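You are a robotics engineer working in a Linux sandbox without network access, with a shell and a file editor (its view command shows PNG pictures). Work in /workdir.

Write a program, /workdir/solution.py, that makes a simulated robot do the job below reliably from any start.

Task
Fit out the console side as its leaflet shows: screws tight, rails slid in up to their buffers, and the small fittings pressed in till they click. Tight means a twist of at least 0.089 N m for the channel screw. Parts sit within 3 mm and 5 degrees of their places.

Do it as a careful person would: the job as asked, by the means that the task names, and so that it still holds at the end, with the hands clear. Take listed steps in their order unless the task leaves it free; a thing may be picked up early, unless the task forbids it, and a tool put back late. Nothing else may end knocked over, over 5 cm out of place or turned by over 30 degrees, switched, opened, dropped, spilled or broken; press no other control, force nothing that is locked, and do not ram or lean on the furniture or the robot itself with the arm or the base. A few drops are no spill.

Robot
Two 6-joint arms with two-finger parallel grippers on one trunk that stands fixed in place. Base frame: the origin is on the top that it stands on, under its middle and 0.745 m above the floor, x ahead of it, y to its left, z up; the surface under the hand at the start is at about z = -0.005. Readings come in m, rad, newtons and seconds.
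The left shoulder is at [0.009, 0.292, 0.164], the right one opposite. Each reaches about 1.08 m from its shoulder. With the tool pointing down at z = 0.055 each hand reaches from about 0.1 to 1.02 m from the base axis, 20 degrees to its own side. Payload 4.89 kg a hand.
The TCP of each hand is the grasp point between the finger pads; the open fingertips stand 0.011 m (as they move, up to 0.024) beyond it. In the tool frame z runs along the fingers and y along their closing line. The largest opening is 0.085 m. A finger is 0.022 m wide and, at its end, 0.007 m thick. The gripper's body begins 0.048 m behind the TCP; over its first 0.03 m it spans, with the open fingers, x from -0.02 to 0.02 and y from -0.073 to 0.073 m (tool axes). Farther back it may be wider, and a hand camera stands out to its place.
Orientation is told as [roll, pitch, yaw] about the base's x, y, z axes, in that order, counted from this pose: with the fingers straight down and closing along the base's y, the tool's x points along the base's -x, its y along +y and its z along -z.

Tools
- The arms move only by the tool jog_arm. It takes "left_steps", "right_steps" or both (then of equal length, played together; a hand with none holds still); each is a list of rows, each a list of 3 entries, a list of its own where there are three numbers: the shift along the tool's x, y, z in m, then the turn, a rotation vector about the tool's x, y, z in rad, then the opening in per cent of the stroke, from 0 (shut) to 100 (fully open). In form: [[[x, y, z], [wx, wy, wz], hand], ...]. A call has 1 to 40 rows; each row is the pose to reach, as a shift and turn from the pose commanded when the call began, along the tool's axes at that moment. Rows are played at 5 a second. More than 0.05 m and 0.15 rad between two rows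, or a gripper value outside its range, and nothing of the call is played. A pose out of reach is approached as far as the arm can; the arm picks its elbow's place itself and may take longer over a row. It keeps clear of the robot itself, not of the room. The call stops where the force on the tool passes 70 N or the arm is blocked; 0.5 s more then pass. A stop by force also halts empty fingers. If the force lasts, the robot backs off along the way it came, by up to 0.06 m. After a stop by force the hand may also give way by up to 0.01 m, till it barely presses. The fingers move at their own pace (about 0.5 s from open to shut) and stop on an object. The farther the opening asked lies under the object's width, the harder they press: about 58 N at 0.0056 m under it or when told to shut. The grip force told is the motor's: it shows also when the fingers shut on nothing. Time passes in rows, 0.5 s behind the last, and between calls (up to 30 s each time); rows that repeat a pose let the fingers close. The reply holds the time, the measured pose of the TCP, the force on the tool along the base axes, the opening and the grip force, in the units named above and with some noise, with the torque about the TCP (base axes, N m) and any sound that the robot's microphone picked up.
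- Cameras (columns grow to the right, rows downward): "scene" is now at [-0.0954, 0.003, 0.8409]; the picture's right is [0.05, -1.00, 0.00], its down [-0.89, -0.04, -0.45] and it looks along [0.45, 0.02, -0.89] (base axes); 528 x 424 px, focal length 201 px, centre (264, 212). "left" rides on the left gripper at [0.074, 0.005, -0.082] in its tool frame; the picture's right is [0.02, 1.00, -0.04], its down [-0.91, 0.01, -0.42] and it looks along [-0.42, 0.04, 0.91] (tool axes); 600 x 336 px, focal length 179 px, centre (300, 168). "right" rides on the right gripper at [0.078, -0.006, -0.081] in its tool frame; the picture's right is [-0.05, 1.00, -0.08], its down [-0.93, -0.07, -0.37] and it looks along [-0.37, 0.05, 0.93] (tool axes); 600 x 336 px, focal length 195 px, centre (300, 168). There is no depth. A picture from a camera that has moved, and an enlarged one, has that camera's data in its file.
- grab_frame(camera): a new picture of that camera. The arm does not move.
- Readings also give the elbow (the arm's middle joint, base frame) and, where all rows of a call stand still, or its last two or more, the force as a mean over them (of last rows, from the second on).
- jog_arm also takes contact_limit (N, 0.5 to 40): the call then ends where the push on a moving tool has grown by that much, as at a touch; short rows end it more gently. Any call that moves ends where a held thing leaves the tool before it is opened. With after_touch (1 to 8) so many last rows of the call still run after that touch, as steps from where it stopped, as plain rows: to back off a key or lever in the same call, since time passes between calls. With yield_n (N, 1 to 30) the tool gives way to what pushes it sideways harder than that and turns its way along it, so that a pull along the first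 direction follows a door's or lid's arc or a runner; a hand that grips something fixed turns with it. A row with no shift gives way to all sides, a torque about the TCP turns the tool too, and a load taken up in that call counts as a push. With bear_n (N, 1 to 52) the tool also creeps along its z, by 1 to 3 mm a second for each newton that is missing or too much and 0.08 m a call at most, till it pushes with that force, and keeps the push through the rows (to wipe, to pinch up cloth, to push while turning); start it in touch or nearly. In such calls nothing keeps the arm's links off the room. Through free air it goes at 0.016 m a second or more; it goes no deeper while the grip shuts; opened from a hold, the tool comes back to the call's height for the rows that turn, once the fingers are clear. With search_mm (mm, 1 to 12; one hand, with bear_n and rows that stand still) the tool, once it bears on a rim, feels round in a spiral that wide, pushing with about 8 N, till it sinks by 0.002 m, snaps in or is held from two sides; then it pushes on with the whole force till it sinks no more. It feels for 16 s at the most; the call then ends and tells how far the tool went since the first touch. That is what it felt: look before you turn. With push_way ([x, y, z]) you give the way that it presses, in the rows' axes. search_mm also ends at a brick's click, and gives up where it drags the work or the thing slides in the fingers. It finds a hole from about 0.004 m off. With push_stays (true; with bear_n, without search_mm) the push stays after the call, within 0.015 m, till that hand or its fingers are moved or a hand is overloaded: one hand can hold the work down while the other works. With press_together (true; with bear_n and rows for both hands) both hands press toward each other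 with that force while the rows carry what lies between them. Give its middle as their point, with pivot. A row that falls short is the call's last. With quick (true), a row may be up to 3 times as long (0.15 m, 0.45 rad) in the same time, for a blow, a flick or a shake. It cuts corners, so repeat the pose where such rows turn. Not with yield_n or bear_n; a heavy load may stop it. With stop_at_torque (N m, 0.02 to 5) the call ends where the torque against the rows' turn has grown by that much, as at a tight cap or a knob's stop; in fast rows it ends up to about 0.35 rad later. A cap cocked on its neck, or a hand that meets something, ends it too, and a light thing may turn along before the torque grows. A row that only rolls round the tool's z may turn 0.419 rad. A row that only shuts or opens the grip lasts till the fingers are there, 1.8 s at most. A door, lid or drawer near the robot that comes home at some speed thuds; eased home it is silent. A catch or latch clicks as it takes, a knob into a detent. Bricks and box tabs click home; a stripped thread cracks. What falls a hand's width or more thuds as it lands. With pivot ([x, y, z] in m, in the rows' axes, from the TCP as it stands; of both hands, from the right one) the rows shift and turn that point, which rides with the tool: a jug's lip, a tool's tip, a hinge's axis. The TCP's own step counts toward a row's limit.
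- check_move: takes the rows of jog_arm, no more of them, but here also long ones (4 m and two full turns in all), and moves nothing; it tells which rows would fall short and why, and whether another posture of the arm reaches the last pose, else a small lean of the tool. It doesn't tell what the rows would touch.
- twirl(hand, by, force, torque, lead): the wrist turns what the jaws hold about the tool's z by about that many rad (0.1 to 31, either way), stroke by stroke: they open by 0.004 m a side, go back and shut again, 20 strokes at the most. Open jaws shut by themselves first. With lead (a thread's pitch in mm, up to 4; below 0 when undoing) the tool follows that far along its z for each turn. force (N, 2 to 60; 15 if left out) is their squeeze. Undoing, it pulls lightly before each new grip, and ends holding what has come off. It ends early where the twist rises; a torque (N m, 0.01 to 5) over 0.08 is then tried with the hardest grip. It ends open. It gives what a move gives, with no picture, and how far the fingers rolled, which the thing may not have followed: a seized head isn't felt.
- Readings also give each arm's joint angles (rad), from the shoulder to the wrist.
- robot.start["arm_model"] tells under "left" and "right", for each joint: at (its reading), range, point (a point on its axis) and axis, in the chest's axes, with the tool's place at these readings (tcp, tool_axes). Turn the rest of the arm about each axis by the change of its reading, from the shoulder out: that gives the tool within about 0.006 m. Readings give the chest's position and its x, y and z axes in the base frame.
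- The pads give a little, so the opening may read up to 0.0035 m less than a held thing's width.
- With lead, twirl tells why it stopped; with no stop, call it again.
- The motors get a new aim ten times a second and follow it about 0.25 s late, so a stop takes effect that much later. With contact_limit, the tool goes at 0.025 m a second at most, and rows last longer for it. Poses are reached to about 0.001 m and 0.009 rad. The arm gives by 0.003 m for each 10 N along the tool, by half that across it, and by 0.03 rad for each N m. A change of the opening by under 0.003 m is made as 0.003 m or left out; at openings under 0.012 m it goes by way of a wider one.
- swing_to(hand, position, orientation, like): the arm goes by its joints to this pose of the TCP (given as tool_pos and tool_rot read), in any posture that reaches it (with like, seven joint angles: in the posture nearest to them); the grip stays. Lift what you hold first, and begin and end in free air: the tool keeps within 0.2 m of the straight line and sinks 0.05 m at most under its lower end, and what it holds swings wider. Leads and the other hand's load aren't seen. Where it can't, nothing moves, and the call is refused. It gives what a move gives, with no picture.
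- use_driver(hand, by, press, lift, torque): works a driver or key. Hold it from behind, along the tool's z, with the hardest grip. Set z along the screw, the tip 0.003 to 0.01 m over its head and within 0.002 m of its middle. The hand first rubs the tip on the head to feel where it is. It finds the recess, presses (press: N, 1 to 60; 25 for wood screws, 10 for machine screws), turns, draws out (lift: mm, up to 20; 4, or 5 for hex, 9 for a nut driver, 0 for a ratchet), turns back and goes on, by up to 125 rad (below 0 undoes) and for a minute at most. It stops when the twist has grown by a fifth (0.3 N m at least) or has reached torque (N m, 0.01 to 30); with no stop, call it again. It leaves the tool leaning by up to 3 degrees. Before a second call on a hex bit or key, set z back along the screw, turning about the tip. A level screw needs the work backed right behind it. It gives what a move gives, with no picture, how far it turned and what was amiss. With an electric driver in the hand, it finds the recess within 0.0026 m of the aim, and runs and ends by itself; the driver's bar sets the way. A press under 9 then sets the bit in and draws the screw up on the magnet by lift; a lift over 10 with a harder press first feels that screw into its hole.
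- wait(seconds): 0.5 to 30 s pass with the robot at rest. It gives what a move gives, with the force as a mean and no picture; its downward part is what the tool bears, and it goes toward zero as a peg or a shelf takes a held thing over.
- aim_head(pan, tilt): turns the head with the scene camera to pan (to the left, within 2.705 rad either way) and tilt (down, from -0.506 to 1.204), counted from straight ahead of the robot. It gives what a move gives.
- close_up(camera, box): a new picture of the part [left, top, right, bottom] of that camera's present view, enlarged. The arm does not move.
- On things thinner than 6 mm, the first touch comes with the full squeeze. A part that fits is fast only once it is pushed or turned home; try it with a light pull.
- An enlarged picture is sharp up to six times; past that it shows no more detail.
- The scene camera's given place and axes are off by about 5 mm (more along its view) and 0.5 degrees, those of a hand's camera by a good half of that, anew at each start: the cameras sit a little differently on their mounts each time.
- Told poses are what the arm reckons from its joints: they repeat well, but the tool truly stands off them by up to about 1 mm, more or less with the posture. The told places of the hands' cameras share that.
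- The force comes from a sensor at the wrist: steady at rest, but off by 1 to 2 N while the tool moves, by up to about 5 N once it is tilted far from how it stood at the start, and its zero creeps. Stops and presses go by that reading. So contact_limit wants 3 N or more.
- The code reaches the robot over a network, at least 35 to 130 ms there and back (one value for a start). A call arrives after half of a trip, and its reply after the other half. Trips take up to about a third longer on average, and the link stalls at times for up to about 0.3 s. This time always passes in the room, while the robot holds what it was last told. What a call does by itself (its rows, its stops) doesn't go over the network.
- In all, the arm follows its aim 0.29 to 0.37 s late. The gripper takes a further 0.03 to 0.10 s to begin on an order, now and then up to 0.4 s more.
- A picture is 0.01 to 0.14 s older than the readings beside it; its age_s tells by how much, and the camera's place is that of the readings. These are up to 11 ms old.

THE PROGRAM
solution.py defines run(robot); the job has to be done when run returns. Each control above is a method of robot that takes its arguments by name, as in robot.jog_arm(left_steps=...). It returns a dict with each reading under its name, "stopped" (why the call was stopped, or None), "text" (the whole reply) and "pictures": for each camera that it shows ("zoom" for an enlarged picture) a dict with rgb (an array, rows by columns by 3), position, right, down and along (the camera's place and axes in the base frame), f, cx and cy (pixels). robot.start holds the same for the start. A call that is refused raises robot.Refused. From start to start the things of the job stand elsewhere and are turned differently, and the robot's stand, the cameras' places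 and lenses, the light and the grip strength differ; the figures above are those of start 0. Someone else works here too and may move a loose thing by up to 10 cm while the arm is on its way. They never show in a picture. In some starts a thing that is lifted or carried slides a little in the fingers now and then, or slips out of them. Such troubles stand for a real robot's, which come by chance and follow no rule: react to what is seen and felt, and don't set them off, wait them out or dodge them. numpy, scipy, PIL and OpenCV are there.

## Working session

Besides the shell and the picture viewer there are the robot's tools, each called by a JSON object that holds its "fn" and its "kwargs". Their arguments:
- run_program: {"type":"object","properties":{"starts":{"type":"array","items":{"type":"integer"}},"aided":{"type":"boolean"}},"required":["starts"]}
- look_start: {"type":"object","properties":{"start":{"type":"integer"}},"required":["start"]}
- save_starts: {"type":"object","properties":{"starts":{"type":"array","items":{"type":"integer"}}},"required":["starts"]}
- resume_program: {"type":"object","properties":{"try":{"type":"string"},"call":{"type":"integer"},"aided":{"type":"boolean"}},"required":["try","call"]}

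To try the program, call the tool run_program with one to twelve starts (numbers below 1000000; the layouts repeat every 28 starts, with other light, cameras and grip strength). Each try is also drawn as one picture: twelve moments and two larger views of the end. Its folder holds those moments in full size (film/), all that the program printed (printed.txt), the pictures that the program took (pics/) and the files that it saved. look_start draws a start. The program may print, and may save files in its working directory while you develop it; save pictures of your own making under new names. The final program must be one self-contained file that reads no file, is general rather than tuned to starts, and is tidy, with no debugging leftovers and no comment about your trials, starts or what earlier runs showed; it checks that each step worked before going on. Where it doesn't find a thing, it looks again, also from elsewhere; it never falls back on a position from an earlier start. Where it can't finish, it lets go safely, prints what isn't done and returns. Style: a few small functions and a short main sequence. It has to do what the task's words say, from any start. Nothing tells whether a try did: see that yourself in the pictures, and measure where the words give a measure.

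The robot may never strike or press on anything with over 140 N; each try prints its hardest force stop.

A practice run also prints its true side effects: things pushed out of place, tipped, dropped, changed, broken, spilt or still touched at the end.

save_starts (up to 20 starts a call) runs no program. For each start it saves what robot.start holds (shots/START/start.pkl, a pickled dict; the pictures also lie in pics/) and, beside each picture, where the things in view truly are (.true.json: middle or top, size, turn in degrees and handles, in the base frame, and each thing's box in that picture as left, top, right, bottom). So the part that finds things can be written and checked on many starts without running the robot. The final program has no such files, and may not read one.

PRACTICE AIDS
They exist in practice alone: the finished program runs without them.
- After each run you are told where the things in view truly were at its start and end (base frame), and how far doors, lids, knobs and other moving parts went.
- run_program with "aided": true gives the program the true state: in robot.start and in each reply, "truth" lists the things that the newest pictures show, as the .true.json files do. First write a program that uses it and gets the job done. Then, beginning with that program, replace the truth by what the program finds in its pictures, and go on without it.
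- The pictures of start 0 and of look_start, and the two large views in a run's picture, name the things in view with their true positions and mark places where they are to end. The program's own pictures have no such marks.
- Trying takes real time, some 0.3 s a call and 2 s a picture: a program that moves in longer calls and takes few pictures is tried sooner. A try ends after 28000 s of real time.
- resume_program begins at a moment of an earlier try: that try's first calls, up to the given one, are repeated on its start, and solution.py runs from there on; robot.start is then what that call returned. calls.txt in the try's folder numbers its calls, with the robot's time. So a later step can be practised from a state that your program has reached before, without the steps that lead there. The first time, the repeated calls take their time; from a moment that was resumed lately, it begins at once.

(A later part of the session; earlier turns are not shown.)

{"fn": "run_program", "kwargs": {"starts": [500,501,502,503,504,505,506,507,508,509,510,511]}}

```text
start 500: the program ran to its end; ended at 1596 s after 1027 calls; force stops 0; side effects: none; picture: runs/077_start500/film.png
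truly, at the start (base frame, m): runner channel middle [0.274, 0.35, 0.007], turned -94.0 degrees; runner rail middle [0.413, 0.312, 0.016], turned -94.0 degrees; runner channel middle [0.345, 0.341, 0.007], turned -99.0 degrees; runner rail middle [0.491, 0.343, 0.016], turned -99.0 degrees; runner buffer middle [0.266, -0.227, 0.021], turned -90.0 degrees; release catch middle [0.306, -0.268, 0.015], turned -99.0 degrees; panel clip middle [0.253, -0.32, 0.015], turned -9.0 degrees; runner buffer middle [0.26, -0.272, 0.021], turned -102.0 degrees; release catch middle [0.292, -0.356, 0.015], turned -99.0 degrees; panel clip middle [0.243, -0.384, 0.015], turned -9.0 degrees; channel screw middle [0.219, -0.224, 0.012], turned -99.0 degrees; channel screw middle [0.212, -0.273, 0.012], turned -99.0 degrees; channel screw middle [0.204, -0.323, 0.012], turned -99.0 degrees; channel screw middle [0.197, -0.372, 0.012], turned -99.0 degrees; electric cross screwdriver middle [0.43, -0.336, 0.153], turned -82.0 degrees; way bar (green end pushed in: it drives in; red: o middle [0.425, -0.337, 0.103], slid to 0.005 (shut -0.005, open 0.005)
truly, at the end (base frame, m): runner channel middle [0.374, 0.017, 0.04], turned -99.0 degrees; runner rail middle [0.285, 0.04, 0.052], turned -99.0 degrees; runner channel middle [0.285, 0.03, 0.04], turned -99.0 degrees; runner rail middle [0.375, 0.026, 0.052], turned -99.0 degrees; runner buffer middle [0.267, -0.081, 0.05], turned -99.0 degrees; release catch middle [0.293, 0.089, 0.056], turned -99.0 degrees; panel clip middle [0.262, -0.12, 0.042], turned 81.0 degrees; runner buffer middle [0.357, -0.095, 0.049], turned -99.0 degrees; release catch middle [0.382, 0.076, 0.056], turned -98.0 degrees; panel clip middle [0.351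, -0.133, 0.042], turned 82.0 degrees; fluted dowel middle [0.448, 0.096, 0.039], turned -92.0 degrees; fluted dowel middle [0.432, -0.013, 0.039], turned -88.0 degrees; console side leaflet middle [0.633, 0.112, 0.127], turned -93.0 degrees; console side middle [0.326, 0.003, 0.027], turned -99.0 degrees; cross screwdriver middle [0.419, -0.253, 0.095], turned -82.0 degrees; electric cross screwdriver middle [0.433, -0.336, 0.153], turned -82.0 degrees
truly, parts that move: way bar (green end pushed in: it drives in; red: o slides from -5 (shut) to 5 (open) mm: 5 at the start, 5 to 5 on the way, 5 at the end; electric cross screwdriver shaft turns from 0 (shut) to 360 (open) degrees: 0.1 at the start, -7838.9 to 0.1 on the way, -7838.9 at the end
A fresh attempt with the dowel: the left arm was stopped in row 6 (left hand): the held thing left the tool; the commanded pose is now the measured one.
The console side is fitted out.

start 501: the program ran to its end; ended at 1400 s after 879 calls; force stops 0; side effects: none; picture: runs/077_start501/film.png
truly, at the start (base frame, m): runner channel middle [0.214, 0.392, 0.011], turned -86.0 degrees; runner rail middle [0.353, 0.42, 0.02], turned -83.0 degrees; runner channel middle [0.285, 0.396, 0.011], turned -84.0 degrees; runner rail middle [0.436, 0.409, 0.02], turned -78.0 degrees; runner buffer middle [0.388, -0.136, 0.024], turned -81.0 degrees; release catch middle [0.407, -0.195, 0.019], turned -84.0 degrees; panel clip middle [0.37, -0.259, 0.019], turned 6.0 degrees; runner buffer middle [0.367, -0.189, 0.024], turned -90.0 degrees; release catch middle [0.418, -0.284, 0.019], turned -84.0 degrees; panel clip middle [0.378, -0.324, 0.019], turned 6.0 degrees; fluted dowel middle [0.267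, -0.155, 0.017], turned -84.0 degrees; fluted dowel middle [0.272, -0.195, 0.017], turned -84.0 degrees; fluted dowel middle [0.276, -0.235, 0.017], turned -84.0 degrees; fluted dowel middle [0.281, -0.275, 0.017], turned -84.0 degrees; fluted dowel middle [0.285, -0.314, 0.017], turned -84.0 degrees; electric cross screwdriver middle [0.55, -0.231, 0.157], turned -72.0 degrees
truly, at the end (base frame, m): runner channel middle [0.4, 0.096, 0.044], turned -84.0 degrees; runner rail middle [0.398, 0.106, 0.055], turned -84.0 degrees; runner channel middle [0.31, 0.086, 0.044], turned -84.0 degrees; runner rail middle [0.309, 0.095, 0.055], turned -84.0 degrees; runner buffer middle [0.323, -0.026, 0.053], turned -84.0 degrees; release catch middle [0.303, 0.145, 0.06], turned -83.0 degrees; panel clip middle [0.328, -0.064, 0.045], turned 96.0 degrees; runner buffer middle [0.412, -0.016, 0.053], turned -83.0 degrees; release catch middle [0.393, 0.156, 0.06], turned -84.0 degrees; panel clip middle [0.417, -0.054, 0.045], turned 96.0 degrees; fluted dowel middle [0.452, 0.192, 0.042], turned -84.0 degrees; fluted dowel middle [0.464, 0.083, 0.042], turned -80.0 degrees; fluted dowel middle [0.476, -0.026, 0.042], turned -89.0 degrees; console side leaflet middle [0.637, 0.158, 0.131], turned -82.0 degrees; console side middle [0.358, 0.071, 0.031], turned -84.0 degrees; cross screwdriver middle [0.525, -0.151, 0.099], turned -72.0 degrees
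truly, parts that move: way bar (green end pushed in: it drives in; red: o slides from -5 (shut) to 5 (open) mm: 5 at the start, 5 to 5 on the way, 5 at the end; electric cross screwdriver shaft turns from 0 (shut) to 360 (open) degrees: 0.1 at the start, -7603.8 to 0.1 on the way, -7603.8 at the end
A fresh attempt with the catch: the left arm was stopped in row 5 (left hand): the held thing left the tool; the commanded pose is now the measured one.
The console side is fitted out.

start 502: the program ran to its end; ended at 1352 s after 875 calls; force stops 0; side effects: none; picture: runs/077_start502/film.png
truly, at the start (base frame, m): runner channel middle [0.228, 0.376, 0.008], turned -94.0 degrees; runner rail middle [0.386, 0.366, 0.017], turned -97.0 degrees; runner channel middle [0.304, 0.378, 0.008], turned -91.0 degrees; runner rail middle [0.481, 0.347, 0.017], turned -94.0 degrees; runner buffer middle [0.295, -0.174, 0.021], turned -86.0 degrees; release catch middle [0.297, -0.233, 0.016], turned -96.0 degrees; panel clip middle [0.246, -0.288, 0.016], turned -6.0 degrees; runner buffer middle [0.256, -0.243, 0.021], turned -90.0 degrees; release catch middle [0.287, -0.322, 0.016], turned -96.0 degrees; panel clip middle [0.239, -0.352, 0.016], turned -6.0 degrees; channel screw middle [0.208, -0.193, 0.013], turned -96.0 degrees; channel screw middle [0.203, -0.243, 0.013], turned -96.0 degrees; channel screw middle [0.198, -0.292, 0.013], turned -96.0 degrees; channel screw middle [0.192, -0.342, 0.013], turned -96.0 degrees; fluted dowel middle [0.168, -0.163, 0.014], turned -96.0 degrees; fluted dowel middle [0.164, -0.203, 0.014], turned -96.0 degrees
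truly, at the end (base frame, m): runner channel middle [0.353, 0.054, 0.041], turned -96.0 degrees; runner rail middle [0.264, 0.073, 0.052], turned -96.0 degrees; runner channel middle [0.264, 0.064, 0.041], turned -96.0 degrees; runner rail middle [0.354, 0.063, 0.052], turned -96.0 degrees; runner buffer middle [0.251, -0.049, 0.05], turned -97.0 degrees; release catch middle [0.27, 0.123, 0.056], turned -96.0 degrees; panel clip middle [0.247, -0.087, 0.042], turned 85.0 degrees; runner buffer middle [0.34, -0.058, 0.05], turned -96.0 degrees; release catch middle [0.36, 0.113, 0.056], turned -96.0 degrees; panel clip middle [0.336, -0.097, 0.042], turned 83.0 degrees; channel screw middle [0.271, 0.134, 0.035], turned -155.0 degrees; fluted dowel middle [0.424, 0.136, 0.039], turned -95.0 degrees; fluted dowel middle [0.412, 0.026, 0.039], turned -93.0 degrees; fluted dowel middle [0.4, -0.083, 0.039], turned -101.0 degrees; console side leaflet middle [0.601, 0.154, 0.127], turned -103.0 degrees; console side middle [0.306, 0.038, 0.028], turned -96.0 degrees
truly, parts that move: way bar (green end pushed in: it drives in; red: o slides from -5 (shut) to 5 (open) mm: 5 at the start, 5 to 5 on the way, 5 at the end; electric cross screwdriver shaft turns from 0 (shut) to 360 (open) degrees: -10592 at the start, -10592 to -10592 on the way, -10592 at the end
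The console side is fitted out.

start 503: the program ran to its end; ended at 1434 s after 947 calls; force stops 0; side effects: none; picture: runs/077_start503/film.png
truly, at the start (base frame, m): runner channel middle [0.245, 0.376, 0.009], turned -104.0 degrees; runner rail middle [0.408, 0.344, 0.019], turned -94.0 degrees; runner channel middle [0.332, 0.354, 0.009], turned -95.0 degrees; runner rail middle [0.466, 0.367, 0.019], turned -93.0 degrees; runner buffer middle [0.308, -0.193, 0.023], turned -90.0 degrees; release catch middle [0.31, -0.239, 0.018], turned -97.0 degrees; panel clip middle [0.259, -0.294, 0.018], turned -7.0 degrees; runner buffer middle [0.258, -0.243, 0.023], turned -117.0 degrees; release catch middle [0.3, -0.329, 0.018], turned -97.0 degrees; panel clip middle [0.252, -0.358, 0.018], turned -7.0 degrees; electric cross screwdriver middle [0.519, -0.311, 0.156], turned -65.0 degrees; way bar (green end pushed in: it drives in; red: o middle [0.515, -0.313, 0.105], slid to 0.005 (shut -0.005, open 0.005); cross screwdriver middle [0.484, -0.235, 0.098], turned -65.0 degrees; electric cross screwdriver shaft middle [0.52, -0.311, 0.052], turned to 0.1 degrees (shut 0.0, open 360.0); console side leaflet middle [0.598, 0.143, 0.129], turned -94.0 degrees; tool block middle [0.502, -0.272, 0.032], turned -65.0 degrees
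truly, at the end (base frame, m): runner channel middle [0.368, 0.047, 0.042], turned -97.0 degrees; runner rail middle [0.279, 0.066, 0.054], turned -97.0 degrees; runner channel middle [0.278, 0.057, 0.042], turned -97.0 degrees; runner rail middle [0.368, 0.056, 0.054], turned -97.0 degrees; runner buffer middle [0.265, -0.055, 0.052], turned -97.0 degrees; release catch middle [0.285, 0.116, 0.058], turned -97.0 degrees; panel clip middle [0.261, -0.094, 0.044], turned 83.0 degrees; runner buffer middle [0.354, -0.065, 0.052], turned -97.0 degrees; release catch middle [0.374, 0.106, 0.058], turned -97.0 degrees; panel clip middle [0.35, -0.104, 0.044], turned 84.0 degrees; fluted dowel middle [0.439, 0.128, 0.041], turned -93.0 degrees; fluted dowel middle [0.427, 0.019, 0.041], turned -86.0 degrees; fluted dowel middle [0.414, -0.09, 0.041], turned -99.0 degrees; console side leaflet middle [0.598, 0.143, 0.129], turned -94.0 degrees; console side middle [0.32, 0.031, 0.03], turned -97.0 degrees; cross screwdriver middle [0.484, -0.235, 0.098], turned -65.0 degrees
truly, parts that move: way bar (green end pushed in: it drives in; red: o slides from -5 (shut) to 5 (open) mm: 5 at the start, 5 to 5 on the way, 5 at the end; electric cross screwdriver shaft turns from 0 (shut) to 360 (open) degrees: 0.1 at the start, -7528.7 to 0.1 on the way, -7528.7 at the end
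A fresh attempt with the clip: the left arm was stopped in row 4 (left hand): the held thing left the tool; the commanded pose is now the measured one.
A fresh attempt with the clip: the clip cannot be gripped.
The console side is fitted out.

start 504: the program ran to its end; ended at 1330 s after 848 calls; force stops 0; side effects: none; picture: runs/077_start504/film.png
truly, at the start (base frame, m): runner channel middle [0.22, 0.39, 0.007], turned -83.0 degrees; runner rail middle [0.395, 0.377, 0.017], turned -75.0 degrees; runner channel middle [0.287, 0.389, 0.007], turned -85.0 degrees; runner rail middle [0.462, 0.373, 0.017], turned -77.0 degrees; runner buffer middle [0.293, -0.17, 0.021], turned -91.0 degrees; release catch middle [0.336, -0.221, 0.016], turned -91.0 degrees; panel clip middle [0.291, -0.28, 0.016], turned -1.0 degrees; runner buffer middle [0.292, -0.21, 0.021], turned -90.0 degrees; release catch middle [0.334, -0.311, 0.016], turned -91.0 degrees; panel clip middle [0.289, -0.345, 0.016], turned -1.0 degrees; channel screw middle [0.245, -0.189, 0.013], turned -91.0 degrees; channel screw middle [0.244, -0.239, 0.013], turned -91.0 degrees; channel screw middle [0.242, -0.289, 0.013], turned -91.0 degrees; channel screw middle [0.241, -0.339, 0.013], turned -91.0 degrees; fluted dowel middle [0.202, -0.163, 0.014], turned -91.0 degrees; fluted dowel middle [0.201, -0.203, 0.014], turned -91.0 degrees
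truly, at the end (base frame, m): runner channel middle [0.367, 0.069, 0.04], turned -91.0 degrees; runner rail middle [0.277, 0.081, 0.052], turned -91.0 degrees; runner channel middle [0.277, 0.071, 0.04], turned -91.0 degrees; runner rail middle [0.366, 0.079, 0.052], turned -91.0 degrees; runner buffer middle [0.274, -0.042, 0.05], turned -92.0 degrees; release catch middle [0.278, 0.131, 0.056], turned -91.0 degrees; panel clip middle [0.274, -0.081, 0.042], turned 89.0 degrees; runner buffer middle [0.364, -0.044, 0.05], turned -91.0 degrees; release catch middle [0.368, 0.129, 0.056], turned -91.0 degrees; panel clip middle [0.363, -0.083, 0.042], turned 89.0 degrees; fluted dowel middle [0.431, 0.157, 0.039], turned -93.0 degrees; fluted dowel middle [0.428, 0.047, 0.039], turned -90.0 degrees; fluted dowel middle [0.426, -0.063, 0.039], turned -87.0 degrees; console side leaflet middle [0.601, 0.111, 0.127], turned -99.0 degrees; console side middle [0.321, 0.049, 0.028], turned -91.0 degrees; cross screwdriver middle [0.5, -0.194, 0.096], turned -121.0 degrees
truly, parts that move: way bar (green end pushed in: it drives in; red: o slides from -5 (shut) to 5 (open) mm: 5 at the start, 5 to 5 on the way, 5 at the end; electric cross screwdriver shaft turns from 0 (shut) to 360 (open) degrees: -1931.4 at the start, -7638.9 to -1931.4 on the way, -7638.9 at the end
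The console side is fitted out.

start 505: the program ran to its end; ended at 1266 s after 852 calls; force stops 0; side effects: none; picture: runs/077_start505/film.png
truly, at the start (base frame, m): runner channel middle [0.182, 0.4, 0.003], turned -87.0 degrees; runner rail middle [0.348, 0.404, 0.012], turned -99.0 degrees; runner channel middle [0.274, 0.405, 0.003], turned -94.0 degrees; runner rail middle [0.426, 0.404, 0.012], turned -85.0 degrees; runner buffer middle [0.281, -0.175, 0.017], turned -84.0 degrees; release catch middle [0.321, -0.199, 0.011], turned -91.0 degrees; panel clip middle [0.276, -0.258, 0.011], turned -1.0 degrees; runner buffer middle [0.266, -0.215, 0.017], turned -86.0 degrees; release catch middle [0.319, -0.289, 0.011], turned -91.0 degrees; panel clip middle [0.274, -0.323, 0.011], turned -1.0 degrees; channel screw middle [0.23, -0.167, 0.008], turned -91.0 degrees; channel screw middle [0.229, -0.217, 0.008], turned -91.0 degrees; channel screw middle [0.227, -0.267, 0.008], turned -91.0 degrees; channel screw middle [0.226, -0.317, 0.008], turned -91.0 degrees; electric cross screwdriver middle [0.509, -0.27, 0.149], turned -129.0 degrees; way bar (green end pushed in: it drives in; red: o middle [0.505, -0.267, 0.099], slid to 0.005 (shut -0.005, open 0.005)
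truly, at the end (base frame, m): runner channel middle [0.352, 0.091, 0.036], turned -91.0 degrees; runner rail middle [0.261, 0.102, 0.048], turned -91.0 degrees; runner channel middle [0.261, 0.093, 0.036], turned -91.0 degrees; runner rail middle [0.351, 0.1, 0.048], turned -91.0 degrees; runner buffer middle [0.259, -0.02, 0.046], turned -91.0 degrees; release catch middle [0.262, 0.152, 0.052], turned -91.0 degrees; panel clip middle [0.258, -0.059, 0.038], turned 89.0 degrees; runner buffer middle [0.349, -0.022, 0.046], turned -91.0 degrees; release catch middle [0.352, 0.15, 0.052], turned -91.0 degrees; panel clip middle [0.348, -0.061, 0.038], turned 89.0 degrees; channel screw middle [0.263, 0.163, 0.031], turned -144.0 degrees; fluted dowel middle [0.415, 0.179, 0.035], turned -101.0 degrees; fluted dowel middle [0.413, 0.069, 0.035], turned -95.0 degrees; fluted dowel middle [0.411, -0.041, 0.035], turned -90.0 degrees; console side leaflet middle [0.582, 0.241, 0.123], turned -87.0 degrees; console side middle [0.306, 0.071, 0.023], turned -91.0 degrees
truly, parts that move: way bar (green end pushed in: it drives in; red: o slides from -5 (shut) to 5 (open) mm: 5 at the start, 5 to 5 on the way, 5 at the end; electric cross screwdriver shaft turns from 0 (shut) to 360 (open) degrees: 0.1 at the start, -7523 to 0.1 on the way, -7523 at the end
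The console side is fitted out.

start 506: the program ran to its end; ended at 1231 s after 852 calls; force stops 0; side effects: none; picture: runs/077_start506/film.png
truly, at the start (base frame, m): runner channel middle [0.212, 0.383, 0.004], turned -90.0 degrees; runner rail middle [0.359, 0.39, 0.014], turned -90.0 degrees; runner channel middle [0.276, 0.39, 0.004], turned -92.0 degrees; runner rail middle [0.432, 0.368, 0.014], turned -86.0 degrees; runner buffer middle [0.315, -0.165, 0.018], turned -72.0 degrees; release catch middle [0.335, -0.216, 0.013], turned -90.0 degrees; panel clip middle [0.291, -0.277, 0.013], turned 0.0 degrees; runner buffer middle [0.295, -0.206, 0.018], turned -89.0 degrees; release catch middle [0.336, -0.306, 0.013], turned -90.0 degrees; panel clip middle [0.292, -0.342, 0.013], turned 0.0 degrees; electric cross screwdriver middle [0.428, -0.286, 0.151], turned -82.0 degrees; way bar (green end pushed in: it drives in; red: o middle [0.423, -0.286, 0.1], slid to 0.005 (shut -0.005, open 0.005); console side leaflet middle [0.571, 0.22, 0.124], turned -90.0 degrees; cross screwdriver middle [0.418, -0.202, 0.093], turned -82.0 degrees; tool block middle [0.423, -0.243, 0.027], turned -82.0 degrees; console side middle [0.313, 0.054, 0.025], turned -90.0 degrees
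truly, at the end (base frame, m): runner channel middle [0.358, 0.074, 0.037], turned -90.0 degrees; runner rail middle [0.358, 0.083, 0.049], turned -90.0 degrees; runner channel middle [0.268, 0.074, 0.037], turned -90.0 degrees; runner rail middle [0.268, 0.083, 0.049], turned -90.0 degrees; runner buffer middle [0.269, -0.039, 0.047], turned -90.0 degrees; release catch middle [0.357, 0.133, 0.053], turned -90.0 degrees; panel clip middle [0.269, -0.078, 0.039], turned 90.0 degrees; runner buffer middle [0.359, -0.039, 0.047], turned -90.0 degrees; release catch middle [0.267, 0.133, 0.053], turned -89.0 degrees; panel clip middle [0.359, -0.077, 0.039], turned 92.0 degrees; channel screw middle [0.268, 0.144, 0.032], turned -137.0 degrees; fluted dowel middle [0.419, 0.164, 0.036], turned -91.0 degrees; fluted dowel middle [0.42, 0.054, 0.037], turned -87.0 degrees; fluted dowel middle [0.42, -0.056, 0.036], turned -100.0 degrees; console side leaflet middle [0.571, 0.22, 0.124], turned -90.0 degrees; console side middle [0.313, 0.053, 0.025], turned -90.0 degrees
truly, parts that move: way bar (green end pushed in: it drives in; red: o slides from -5 (shut) to 5 (open) mm: 5 at the start, 5 to 5 on the way, 5 at the end; electric cross screwdriver shaft turns from 0 (shut) to 360 (open) degrees: 0.1 at the start, 0.1 to 0.1 on the way, 0.1 at the end
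The console side is fitted out.

start 507: the program ran to its end; ended at 1248 s after 816 calls; force stops 0; side effects: none; picture: runs/077_start507/film.png
truly, at the start (base frame, m): runner channel middle [0.189, 0.327, 0.008], turned -95.0 degrees; runner rail middle [0.343, 0.335, 0.017], turned -87.0 degrees; runner channel middle [0.279, 0.323, 0.008], turned -88.0 degrees; runner rail middle [0.453, 0.368, 0.017], turned -102.0 degrees; runner buffer middle [0.296, -0.221, 0.022], turned -101.0 degrees; release catch middle [0.359, -0.269, 0.016], turned -87.0 degrees; panel clip middle [0.318, -0.331, 0.016], turned 3.0 degrees; runner buffer middle [0.317, -0.261, 0.022], turned -99.0 degrees; release catch middle [0.364, -0.359, 0.016], turned -87.0 degrees; panel clip middle [0.322, -0.396, 0.016], turned 3.0 degrees; fluted dowel middle [0.221, -0.221, 0.014], turned -87.0 degrees; fluted dowel middle [0.223, -0.261, 0.014], turned -87.0 degrees; fluted dowel middle [0.225, -0.301, 0.014], turned -87.0 degrees; fluted dowel middle [0.228, -0.341, 0.014], turned -87.0 degrees; fluted dowel middle [0.23, -0.381, 0.014], turned -87.0 degrees; cross screwdriver middle [0.563, -0.212, 0.096], turned -95.0 degrees
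truly, at the end (base frame, m): runner channel middle [0.368, 0.023, 0.041], turned -87.0 degrees; runner rail middle [0.278, 0.027, 0.052], turned -87.0 degrees; runner channel middle [0.278, 0.018, 0.041], turned -87.0 degrees; runner rail middle [0.367, 0.032, 0.052], turned -87.0 degrees; runner buffer middle [0.284, -0.095, 0.05], turned -87.0 degrees; release catch middle [0.275, 0.077, 0.057], turned -86.0 degrees; panel clip middle [0.286, -0.134, 0.042], turned 93.0 degrees; runner buffer middle [0.374, -0.09, 0.05], turned -87.0 degrees; release catch middle [0.365, 0.082, 0.057], turned -87.0 degrees; panel clip middle [0.376, -0.129, 0.042], turned 93.0 degrees; channel screw middle [0.274, 0.088, 0.035], turned -135.0 degrees; fluted dowel middle [0.425, 0.115, 0.039], turned -91.0 degrees; fluted dowel middle [0.431, 0.005, 0.039], turned -84.0 degrees; fluted dowel middle [0.436, -0.105, 0.039], turned -92.0 degrees; console side leaflet middle [0.633, 0.114, 0.128], turned -87.0 degrees; console side middle [0.324, -0.001, 0.028], turned -87.0 degrees
truly, parts that move: way bar (green end pushed in: it drives in; red: o slides from -5 (shut) to 5 (open) mm: 5 at the start, 5 to 5 on the way, 5 at the end; electric cross screwdriver shaft turns from 0 (shut) to 360 (open) degrees: 0.1 at the start, 0.1 to 0.1 on the way, 0.1 at the end
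The console side is fitted out.

start 508: the program ran to its end; ended at 1242 s after 850 calls; force stops 0; side effects: none; picture: runs/077_start508/film.png
truly, at the start (base frame, m): runner channel middle [0.186, 0.399, 0.004], turned -81.0 degrees; runner rail middle [0.324, 0.408, 0.013], turned -81.0 degrees; runner channel middle [0.256, 0.406, 0.004], turned -85.0 degrees; runner rail middle [0.398, 0.459, 0.012], turned -62.0 degrees; runner buffer middle [0.265, -0.145, 0.018], turned -86.0 degrees; release catch middle [0.327, -0.193, 0.012], turned -87.0 degrees; panel clip middle [0.287, -0.256, 0.012], turned 3.0 degrees; runner buffer middle [0.284, -0.185, 0.018], turned -95.0 degrees; release catch middle [0.332, -0.283, 0.012], turned -87.0 degrees; panel clip middle [0.29, -0.32, 0.012], turned 3.0 degrees; electric cross screwdriver middle [0.441, -0.323, 0.15], turned -72.0 degrees; way bar (green end pushed in: it drives in; red: o middle [0.437, -0.325, 0.1], slid to 0.005 (shut -0.005, open 0.005); cross screwdriver middle [0.416, -0.243, 0.092], turned -72.0 degrees; electric cross screwdriver shaft middle [0.442, -0.323, 0.046], turned to 0.1 degrees (shut 0.0, open 360.0); tool block middle [0.429, -0.282, 0.026], turned -72.0 degrees; console side leaflet middle [0.584, 0.176, 0.124], turned -92.0 degrees
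truly, at the end (base frame, m): runner channel middle [0.336, 0.098, 0.037], turned -87.0 degrees; runner rail middle [0.246, 0.102, 0.049], turned -86.0 degrees; runner channel middle [0.246, 0.093, 0.037], turned -87.0 degrees; runner rail middle [0.335, 0.107, 0.049], turned -87.0 degrees; runner buffer middle [0.252, -0.02, 0.047], turned -87.0 degrees; release catch middle [0.243, 0.152, 0.053], turned -87.0 degrees; panel clip middle [0.254, -0.058, 0.039], turned 93.0 degrees; runner buffer middle [0.342, -0.014, 0.046], turned -87.0 degrees; release catch middle [0.332, 0.157, 0.053], turned -86.0 degrees; panel clip middle [0.344, -0.053, 0.039], turned 94.0 degrees; channel screw middle [0.242, 0.163, 0.032], turned -137.0 degrees; fluted dowel middle [0.393, 0.191, 0.036], turned -88.0 degrees; fluted dowel middle [0.399, 0.081, 0.036], turned -84.0 degrees; fluted dowel middle [0.405, -0.029, 0.036], turned -83.0 degrees; console side leaflet middle [0.584, 0.176, 0.124], turned -92.0 degrees; console side middle [0.292, 0.075, 0.024], turned -87.0 degrees
truly, parts that move: way bar (green end pushed in: it drives in; red: o slides from -5 (shut) to 5 (open) mm: 5 at the start, 5 to 5 on the way, 5 at the end; electric cross screwdriver shaft turns from 0 (shut) to 360 (open) degrees: 0.1 at the start, -3721.6 to 0.1 on the way, -3721.6 at the end
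The console side is fitted out.

start 509: the program ran to its end; ended at 1331 s after 852 calls; force stops 0; side effects: none; picture: runs/077_start509/film.png
truly, at the start (base frame, m): runner channel middle [0.234, 0.343, 0.009], turned -95.0 degrees; runner rail middle [0.427, 0.362, 0.018], turned -87.0 degrees; runner channel middle [0.344, 0.316, 0.009], turned -95.0 degrees; runner rail middle [0.492, 0.3, 0.018], turned -96.0 degrees; runner buffer middle [0.266, -0.221, 0.023], turned -87.0 degrees; release catch middle [0.304, -0.266, 0.017], turned -98.0 degrees; panel clip middle [0.252, -0.32, 0.017], turned -8.0 degrees; runner buffer middle [0.257, -0.273, 0.023], turned -88.0 degrees; release catch middle [0.291, -0.356, 0.017], turned -98.0 degrees; panel clip middle [0.243, -0.384, 0.017], turned -8.0 degrees; cross screwdriver middle [0.448, -0.322, 0.097], turned -109.0 degrees; console side leaflet middle [0.608, 0.065, 0.129], turned -94.0 degrees; electric cross screwdriver middle [0.42, -0.401, 0.155], turned -109.0 degrees; tool block middle [0.435, -0.361, 0.031], turned -109.0 degrees; console side middle [0.323, 0.004, 0.029], turned -98.0 degrees
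truly, at the end (base frame, m): runner channel middle [0.37, 0.018, 0.042], turned -98.0 degrees; runner rail middle [0.37, 0.028, 0.054], turned -98.0 degrees; runner channel middle [0.281, 0.031, 0.042], turned -98.0 degrees; runner rail middle [0.282, 0.04, 0.054], turned -98.0 degrees; runner buffer middle [0.264, -0.081, 0.051], turned -98.0 degrees; release catch middle [0.289, 0.09, 0.058], turned -98.0 degrees; panel clip middle [0.259, -0.119, 0.043], turned 82.0 degrees; runner buffer middle [0.353, -0.094, 0.051], turned -98.0 degrees; release catch middle [0.378, 0.077, 0.058], turned -98.0 degrees; panel clip middle [0.348, -0.132, 0.043], turned 83.0 degrees; fluted dowel middle [0.428, -0.011, 0.041], turned -92.0 degrees; fluted dowel middle [0.413, -0.12, 0.041], turned -88.0 degrees; fluted dowel middle [0.444, 0.098, 0.04], turned -101.0 degrees; console side leaflet middle [0.608, 0.065, 0.129], turned -94.0 degrees; console side middle [0.322, 0.004, 0.029], turned -98.0 degrees; cross screwdriver middle [0.448, -0.322, 0.097], turned -109.0 degrees
truly, parts that move: way bar (green end pushed in: it drives in; red: o slides from -5 (shut) to 5 (open) mm: 5 at the start, 5 to 5 on the way, 5 at the end; electric cross screwdriver shaft turns from 0 (shut) to 360 (open) degrees: 0.1 at the start, -7583.8 to 0.1 on the way, -7583.8 at the end
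A fresh attempt with the channel: the left arm was stopped in row 5 (left hand): the held thing left the tool; the commanded pose is now the measured one.
The console side is fitted out.

start 510: the program ran to its end; ended at 1229 s after 838 calls; force stops 0; side effects: none; picture: runs/077_start510/film.png
truly, at the start (base frame, m): runner channel middle [0.221, 0.362, 0.005], turned -98.0 degrees; runner rail middle [0.394, 0.359, 0.014], turned -89.0 degrees; runner channel middle [0.318, 0.347, 0.005], turned -97.0 degrees; runner rail middle [0.466, 0.355, 0.014], turned -89.0 degrees; runner buffer middle [0.315, -0.191, 0.019], turned -89.0 degrees; release catch middle [0.327, -0.242, 0.013], turned -94.0 degrees; panel clip middle [0.279, -0.3, 0.013], turned -4.0 degrees; runner buffer middle [0.276, -0.214, 0.019], turned -105.0 degrees; release catch middle [0.321, -0.332, 0.013], turned -94.0 degrees; panel clip middle [0.275, -0.364, 0.013], turned -4.0 degrees; electric cross screwdriver middle [0.517, -0.276, 0.151], turned -88.0 degrees; way bar (green end pushed in: it drives in; red: o middle [0.512, -0.276, 0.1], slid to 0.005 (shut -0.005, open 0.005); console side leaflet middle [0.592, 0.106, 0.125], turned -97.0 degrees; cross screwdriver middle [0.514, -0.192, 0.093], turned -87.0 degrees; tool block middle [0.516, -0.233, 0.027], turned -87.0 degrees; console side middle [0.324, 0.028, 0.025], turned -94.0 degrees
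truly, at the end (base frame, m): runner channel middle [0.369, 0.046, 0.038], turned -94.0 degrees; runner rail middle [0.281, 0.06, 0.049], turned -94.0 degrees; runner channel middle [0.28, 0.051, 0.038], turned -94.0 degrees; runner rail middle [0.37, 0.055, 0.049], turned -93.0 degrees; runner buffer middle [0.273, -0.062, 0.047], turned -94.0 degrees; release catch middle [0.284, 0.11, 0.054], turned -93.0 degrees; panel clip middle [0.27, -0.1, 0.039], turned 87.0 degrees; runner buffer middle [0.362, -0.067, 0.047], turned -93.0 degrees; release catch middle [0.373, 0.105, 0.054], turned -94.0 degrees; panel clip middle [0.36, -0.106, 0.039], turned 86.0 degrees; channel screw middle [0.284, 0.121, 0.032], turned -143.0 degrees; fluted dowel middle [0.437, 0.131, 0.036], turned -97.0 degrees; fluted dowel middle [0.43, 0.021, 0.037], turned -94.0 degrees; fluted dowel middle [0.423, -0.089, 0.036], turned -89.0 degrees; console side leaflet middle [0.592, 0.106, 0.125], turned -97.0 degrees; console side middle [0.323, 0.028, 0.025], turned -94.0 degrees
truly, parts that move: way bar (green end pushed in: it drives in; red: o slides from -5 (shut) to 5 (open) mm: 5 at the start, 5 to 5 on the way, 5 at the end; electric cross screwdriver shaft turns from 0 (shut) to 360 (open) degrees: 0.1 at the start, -7534.3 to 0.1 on the way, -7534.3 at the end
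The console side is fitted out.

start 511: the program ran to its end; ended at 1212 s after 797 calls; force stops 0; side effects: none; picture: runs/077_start511/film.png
truly, at the start (base frame, m): runner channel middle [0.131, 0.214, 0.007], turned -76.0 degrees; runner rail middle [0.311, 0.271, 0.016], turned -68.0 degrees; runner channel middle [0.222, 0.248, 0.007], turned -73.0 degrees; runner rail middle [0.376, 0.282, 0.016], turned -75.0 degrees; runner buffer middle [0.372, -0.319, 0.021], turned -75.0 degrees; release catch middle [0.423, -0.326, 0.015], turned -76.0 degrees; panel clip middle [0.395, -0.395, 0.015], turned 14.0 degrees; runner buffer middle [0.376, -0.352, 0.021], turned -74.0 degrees; release catch middle [0.445, -0.413, 0.015], turned -76.0 degrees; panel clip middle [0.411, -0.458, 0.015], turned 14.0 degrees; channel screw middle [0.326, -0.319, 0.012], turned -76.0 degrees; channel screw middle [0.338, -0.368, 0.012], turned -76.0 degrees; channel screw middle [0.351, -0.416, 0.012], turned -76.0 degrees; channel screw middle [0.363, -0.465, 0.012], turned -76.0 degrees; fluted dowel middle [0.278, -0.305, 0.013], turned -76.0 degrees; fluted dowel middle [0.288, -0.344, 0.013], turned -76.0 degrees
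truly, at the end (base frame, m): runner channel middle [0.376, -0.038, 0.04], turned -76.0 degrees; runner rail middle [0.286, -0.051, 0.052], turned -76.0 degrees; runner channel middle [0.289, -0.06, 0.04], turned -76.0 degrees; runner rail middle [0.374, -0.029, 0.052], turned -76.0 degrees; runner buffer middle [0.316, -0.169, 0.049], turned -76.0 degrees; release catch middle [0.274, -0.002, 0.056], turned -76.0 degrees; panel clip middle [0.325, -0.207, 0.041], turned 104.0 degrees; runner buffer middle [0.403, -0.148, 0.049], turned -77.0 degrees; release catch middle [0.362, 0.02, 0.056], turned -76.0 degrees; panel clip middle [0.413, -0.185, 0.041], turned 104.0 degrees; fluted dowel middle [0.414, 0.063, 0.039], turned -74.0 degrees; fluted dowel middle [0.441, -0.043, 0.039], turned -80.0 degrees; console side middle [0.337, -0.069, 0.027], turned -76.0 degrees; console side leaflet middle [0.602, 0.106, 0.127], turned -71.0 degrees; cross screwdriver middle [0.538, -0.299, 0.095], turned -71.0 degrees; electric cross screwdriver middle [0.566, -0.378, 0.153], turned -71.0 degrees
The console side is fitted out.
```

```bash
cd /workdir; for s in 506 507 508; do echo == $s; grep -n "use_driver" runs/077_start$s/calls.txt | cut -c1-330; done; ls runs/077_start500 runs/077_start500/film; cat src/i_driver.py
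```

```text
== 506
312:312 414.6 s use_driver
321:321 449.1 s use_driver
330:330 483.3 s use_driver
339:339 515.0 s use_driver
== 507
271:271 395.1 s use_driver
280:280 431.1 s use_driver
289:289 466.7 s use_driver
298:298 502.2 s use_driver
== 508
298:298 398.6 s use_driver
307:307 434.4 s use_driver
316:316 470.1 s use_driver
325:325 504.8 s use_driver
runs/077_start500:
calls.txt
film
film.png
pics
printed.txt
solution.py

runs/077_start500/film:
00_0s.png
01_39s.png
02_69s.png
03_140s.png
04_229s.png
05_364s.png
06_553s.png
07_763s.png
08_941s.png
09_1161s.png
10_1362s.png
11_1596s.png


# ---------------------------------------------------------------- the driver

PARK, OFF_PARK = shift(360, -170, 660) @ DOWN, shift(490, -250, 540) @ DOWN  # of the right hand


def fetch_driver(room, hand):
    """Draws the driver out of its stand, looking for it anew if it is not where it was or slips back."""
    for _ in range(5):
        hand.move(OFF_PARK)
        grasp, _ = plan_grasp(room, hand, DRIVER, hand.panel @ shift(z=20))
        with contextlib.suppress(Trouble):
            if grasp and take(room, hand, grasp):
                return draw_out(hand)
        stand_down(hand)
        if not (grasp and room.loose(DRIVER)):
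            hand.move(OFF_PARK, PARK)
            find_driver(room, hand)
    raise Trouble("the driver cannot be gripped")


def show_bit(room, hand, watcher, pose):
    """Holds the driver at a pose, where the other hand's camera sees how it sits in the fingers: its body, then its bit."""
    room.travel(hand, hand.with_load_at(pose), level=DRIVER.tips + 70, step=25)
    hand.check_grip()
    for kind, *spreads in ((DRIVER, (0, 0, 1, 0, 0.3, 0), (3, 0, 8, 0, 4, 0), (0, -8, 8)),
                           (BIT, (0, 0, 0, 0, 0.7, 0), (0, 0, 0, 0, 1.5, 0), (-2, 2))):
        view = room.look(watcher, apply(hand.load_pose, kind.corners), 12)
        view.screens += finger_solids(hand.pose, hand.width)
        seen, clear = refit(kind, [view], hand.load_pose, hand.pose, *spreads)
        if clear > PLAIN:
            hand.load.pose = inv(hand.pose) @ seen


def drive_screw(room, hand, watcher, seat):
    """Runs a screw down till the driver's clutch clicks with the head on the channel's floor."""
    axis, head = shift(*seat[:3, 3]) @ turn(z=-15), SCREW.bounds[1][2]
    for _ in range(3):
        show_bit(room, hand, watcher, axis @ shift(z=40))
        hand.move(hand.with_load_at(axis @ shift(z=30)), hand.with_load_at(axis @ shift(z=head + 4)), step=5)
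        hand.reply = hand.robot.use_driver(hand=hand.name, by=100, press=20, lift=4)
        hand.aim, tight = hand.pose, "twist" in str(hand.reply["stopped"])
        depth = height_over(hand, axis)
        hand.jog(hand.aim @ turn(z=-1), rows=2)  # eases the twist, which wedges the bit in the recess
        hand.lift(8, step=1.5)
        hand.lift(17, step=6)
        if tight and 1.5 < depth < 6.5:
            return
    raise Trouble("a screw does not get tight")


def return_driver(room, hand, watcher):
    """Stands the driver in its hole again, after a look whether the stand has moved."""
    stand, home = room.loose(STAND)[0], hand.load.home
    for reach in (5, 7, 9):
        show_bit(room, hand, watcher, shift(*hand.panel[:3, 3] + (0, 0, 60)) @ turn(z=-15))
        room.travel(hand, hand.with_load_at(home @ shift(z=DRIVER.entry + 25)) @ shift(-50), level=DRIVER.tips + 70, step=25)
        view = room.look(hand, apply(stand.pose, box((-70, 60), 80, (64,))))
        view.screens.append(DRIVER.planes[0] @ inv(hand.load_pose))
        pose, clear = refit(STAND, [view], stand.pose, stand.pose, (3, 3, 0, 0, 0, 2), (40, 40, 0, 0, 0, 15))
        if clear > PLAIN:
            stand.pose, stand.margin, home = pose, 5, shift(*(pose - home)[:2, 3]) @ home
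        room.travel(hand, hand.with_load_at(home @ shift(z=DRIVER.entry + 25)), level=DRIVER.tips + 70, step=25)
        hand.jog(hand.with_load_at(home), contact_limit=6, step=5)
        if height_over(hand, home) > DRIVER.entry - 2:
            hand.feel_for_hole(reach)
        if height_over(hand, home) < DRIVER.entry - 2:
            break
        hand.lift(25, step=6)
    else:
        raise Trouble("the driver does not go back into its stand")
    if height_over(hand, home) > 4:
        hand.jog(shift(z=2 - height_over(hand, home)) @ hand.aim, step=3, yield_n=2)
    release(hand)
    hand.lift(70)
    hand.move(OFF_PARK, PARK)
    room.things.append(Thing(DRIVER, home, margin=5))


def tighten_screws(room, hand, watcher):
    watcher.opening = STROKE
    room.face(watcher, apply(room.panel, (SCREW_X[0], 0, 40)), 280, (60, 50, 40), (-110, -130, -90, -70))
    fetch_driver(room, hand)
    try:
        for seat in SEATS[SCREW]:
            drive_screw(room, hand, watcher, hand.panel @ seat)
    finally:
        return_driver(room, hand, watcher)
```

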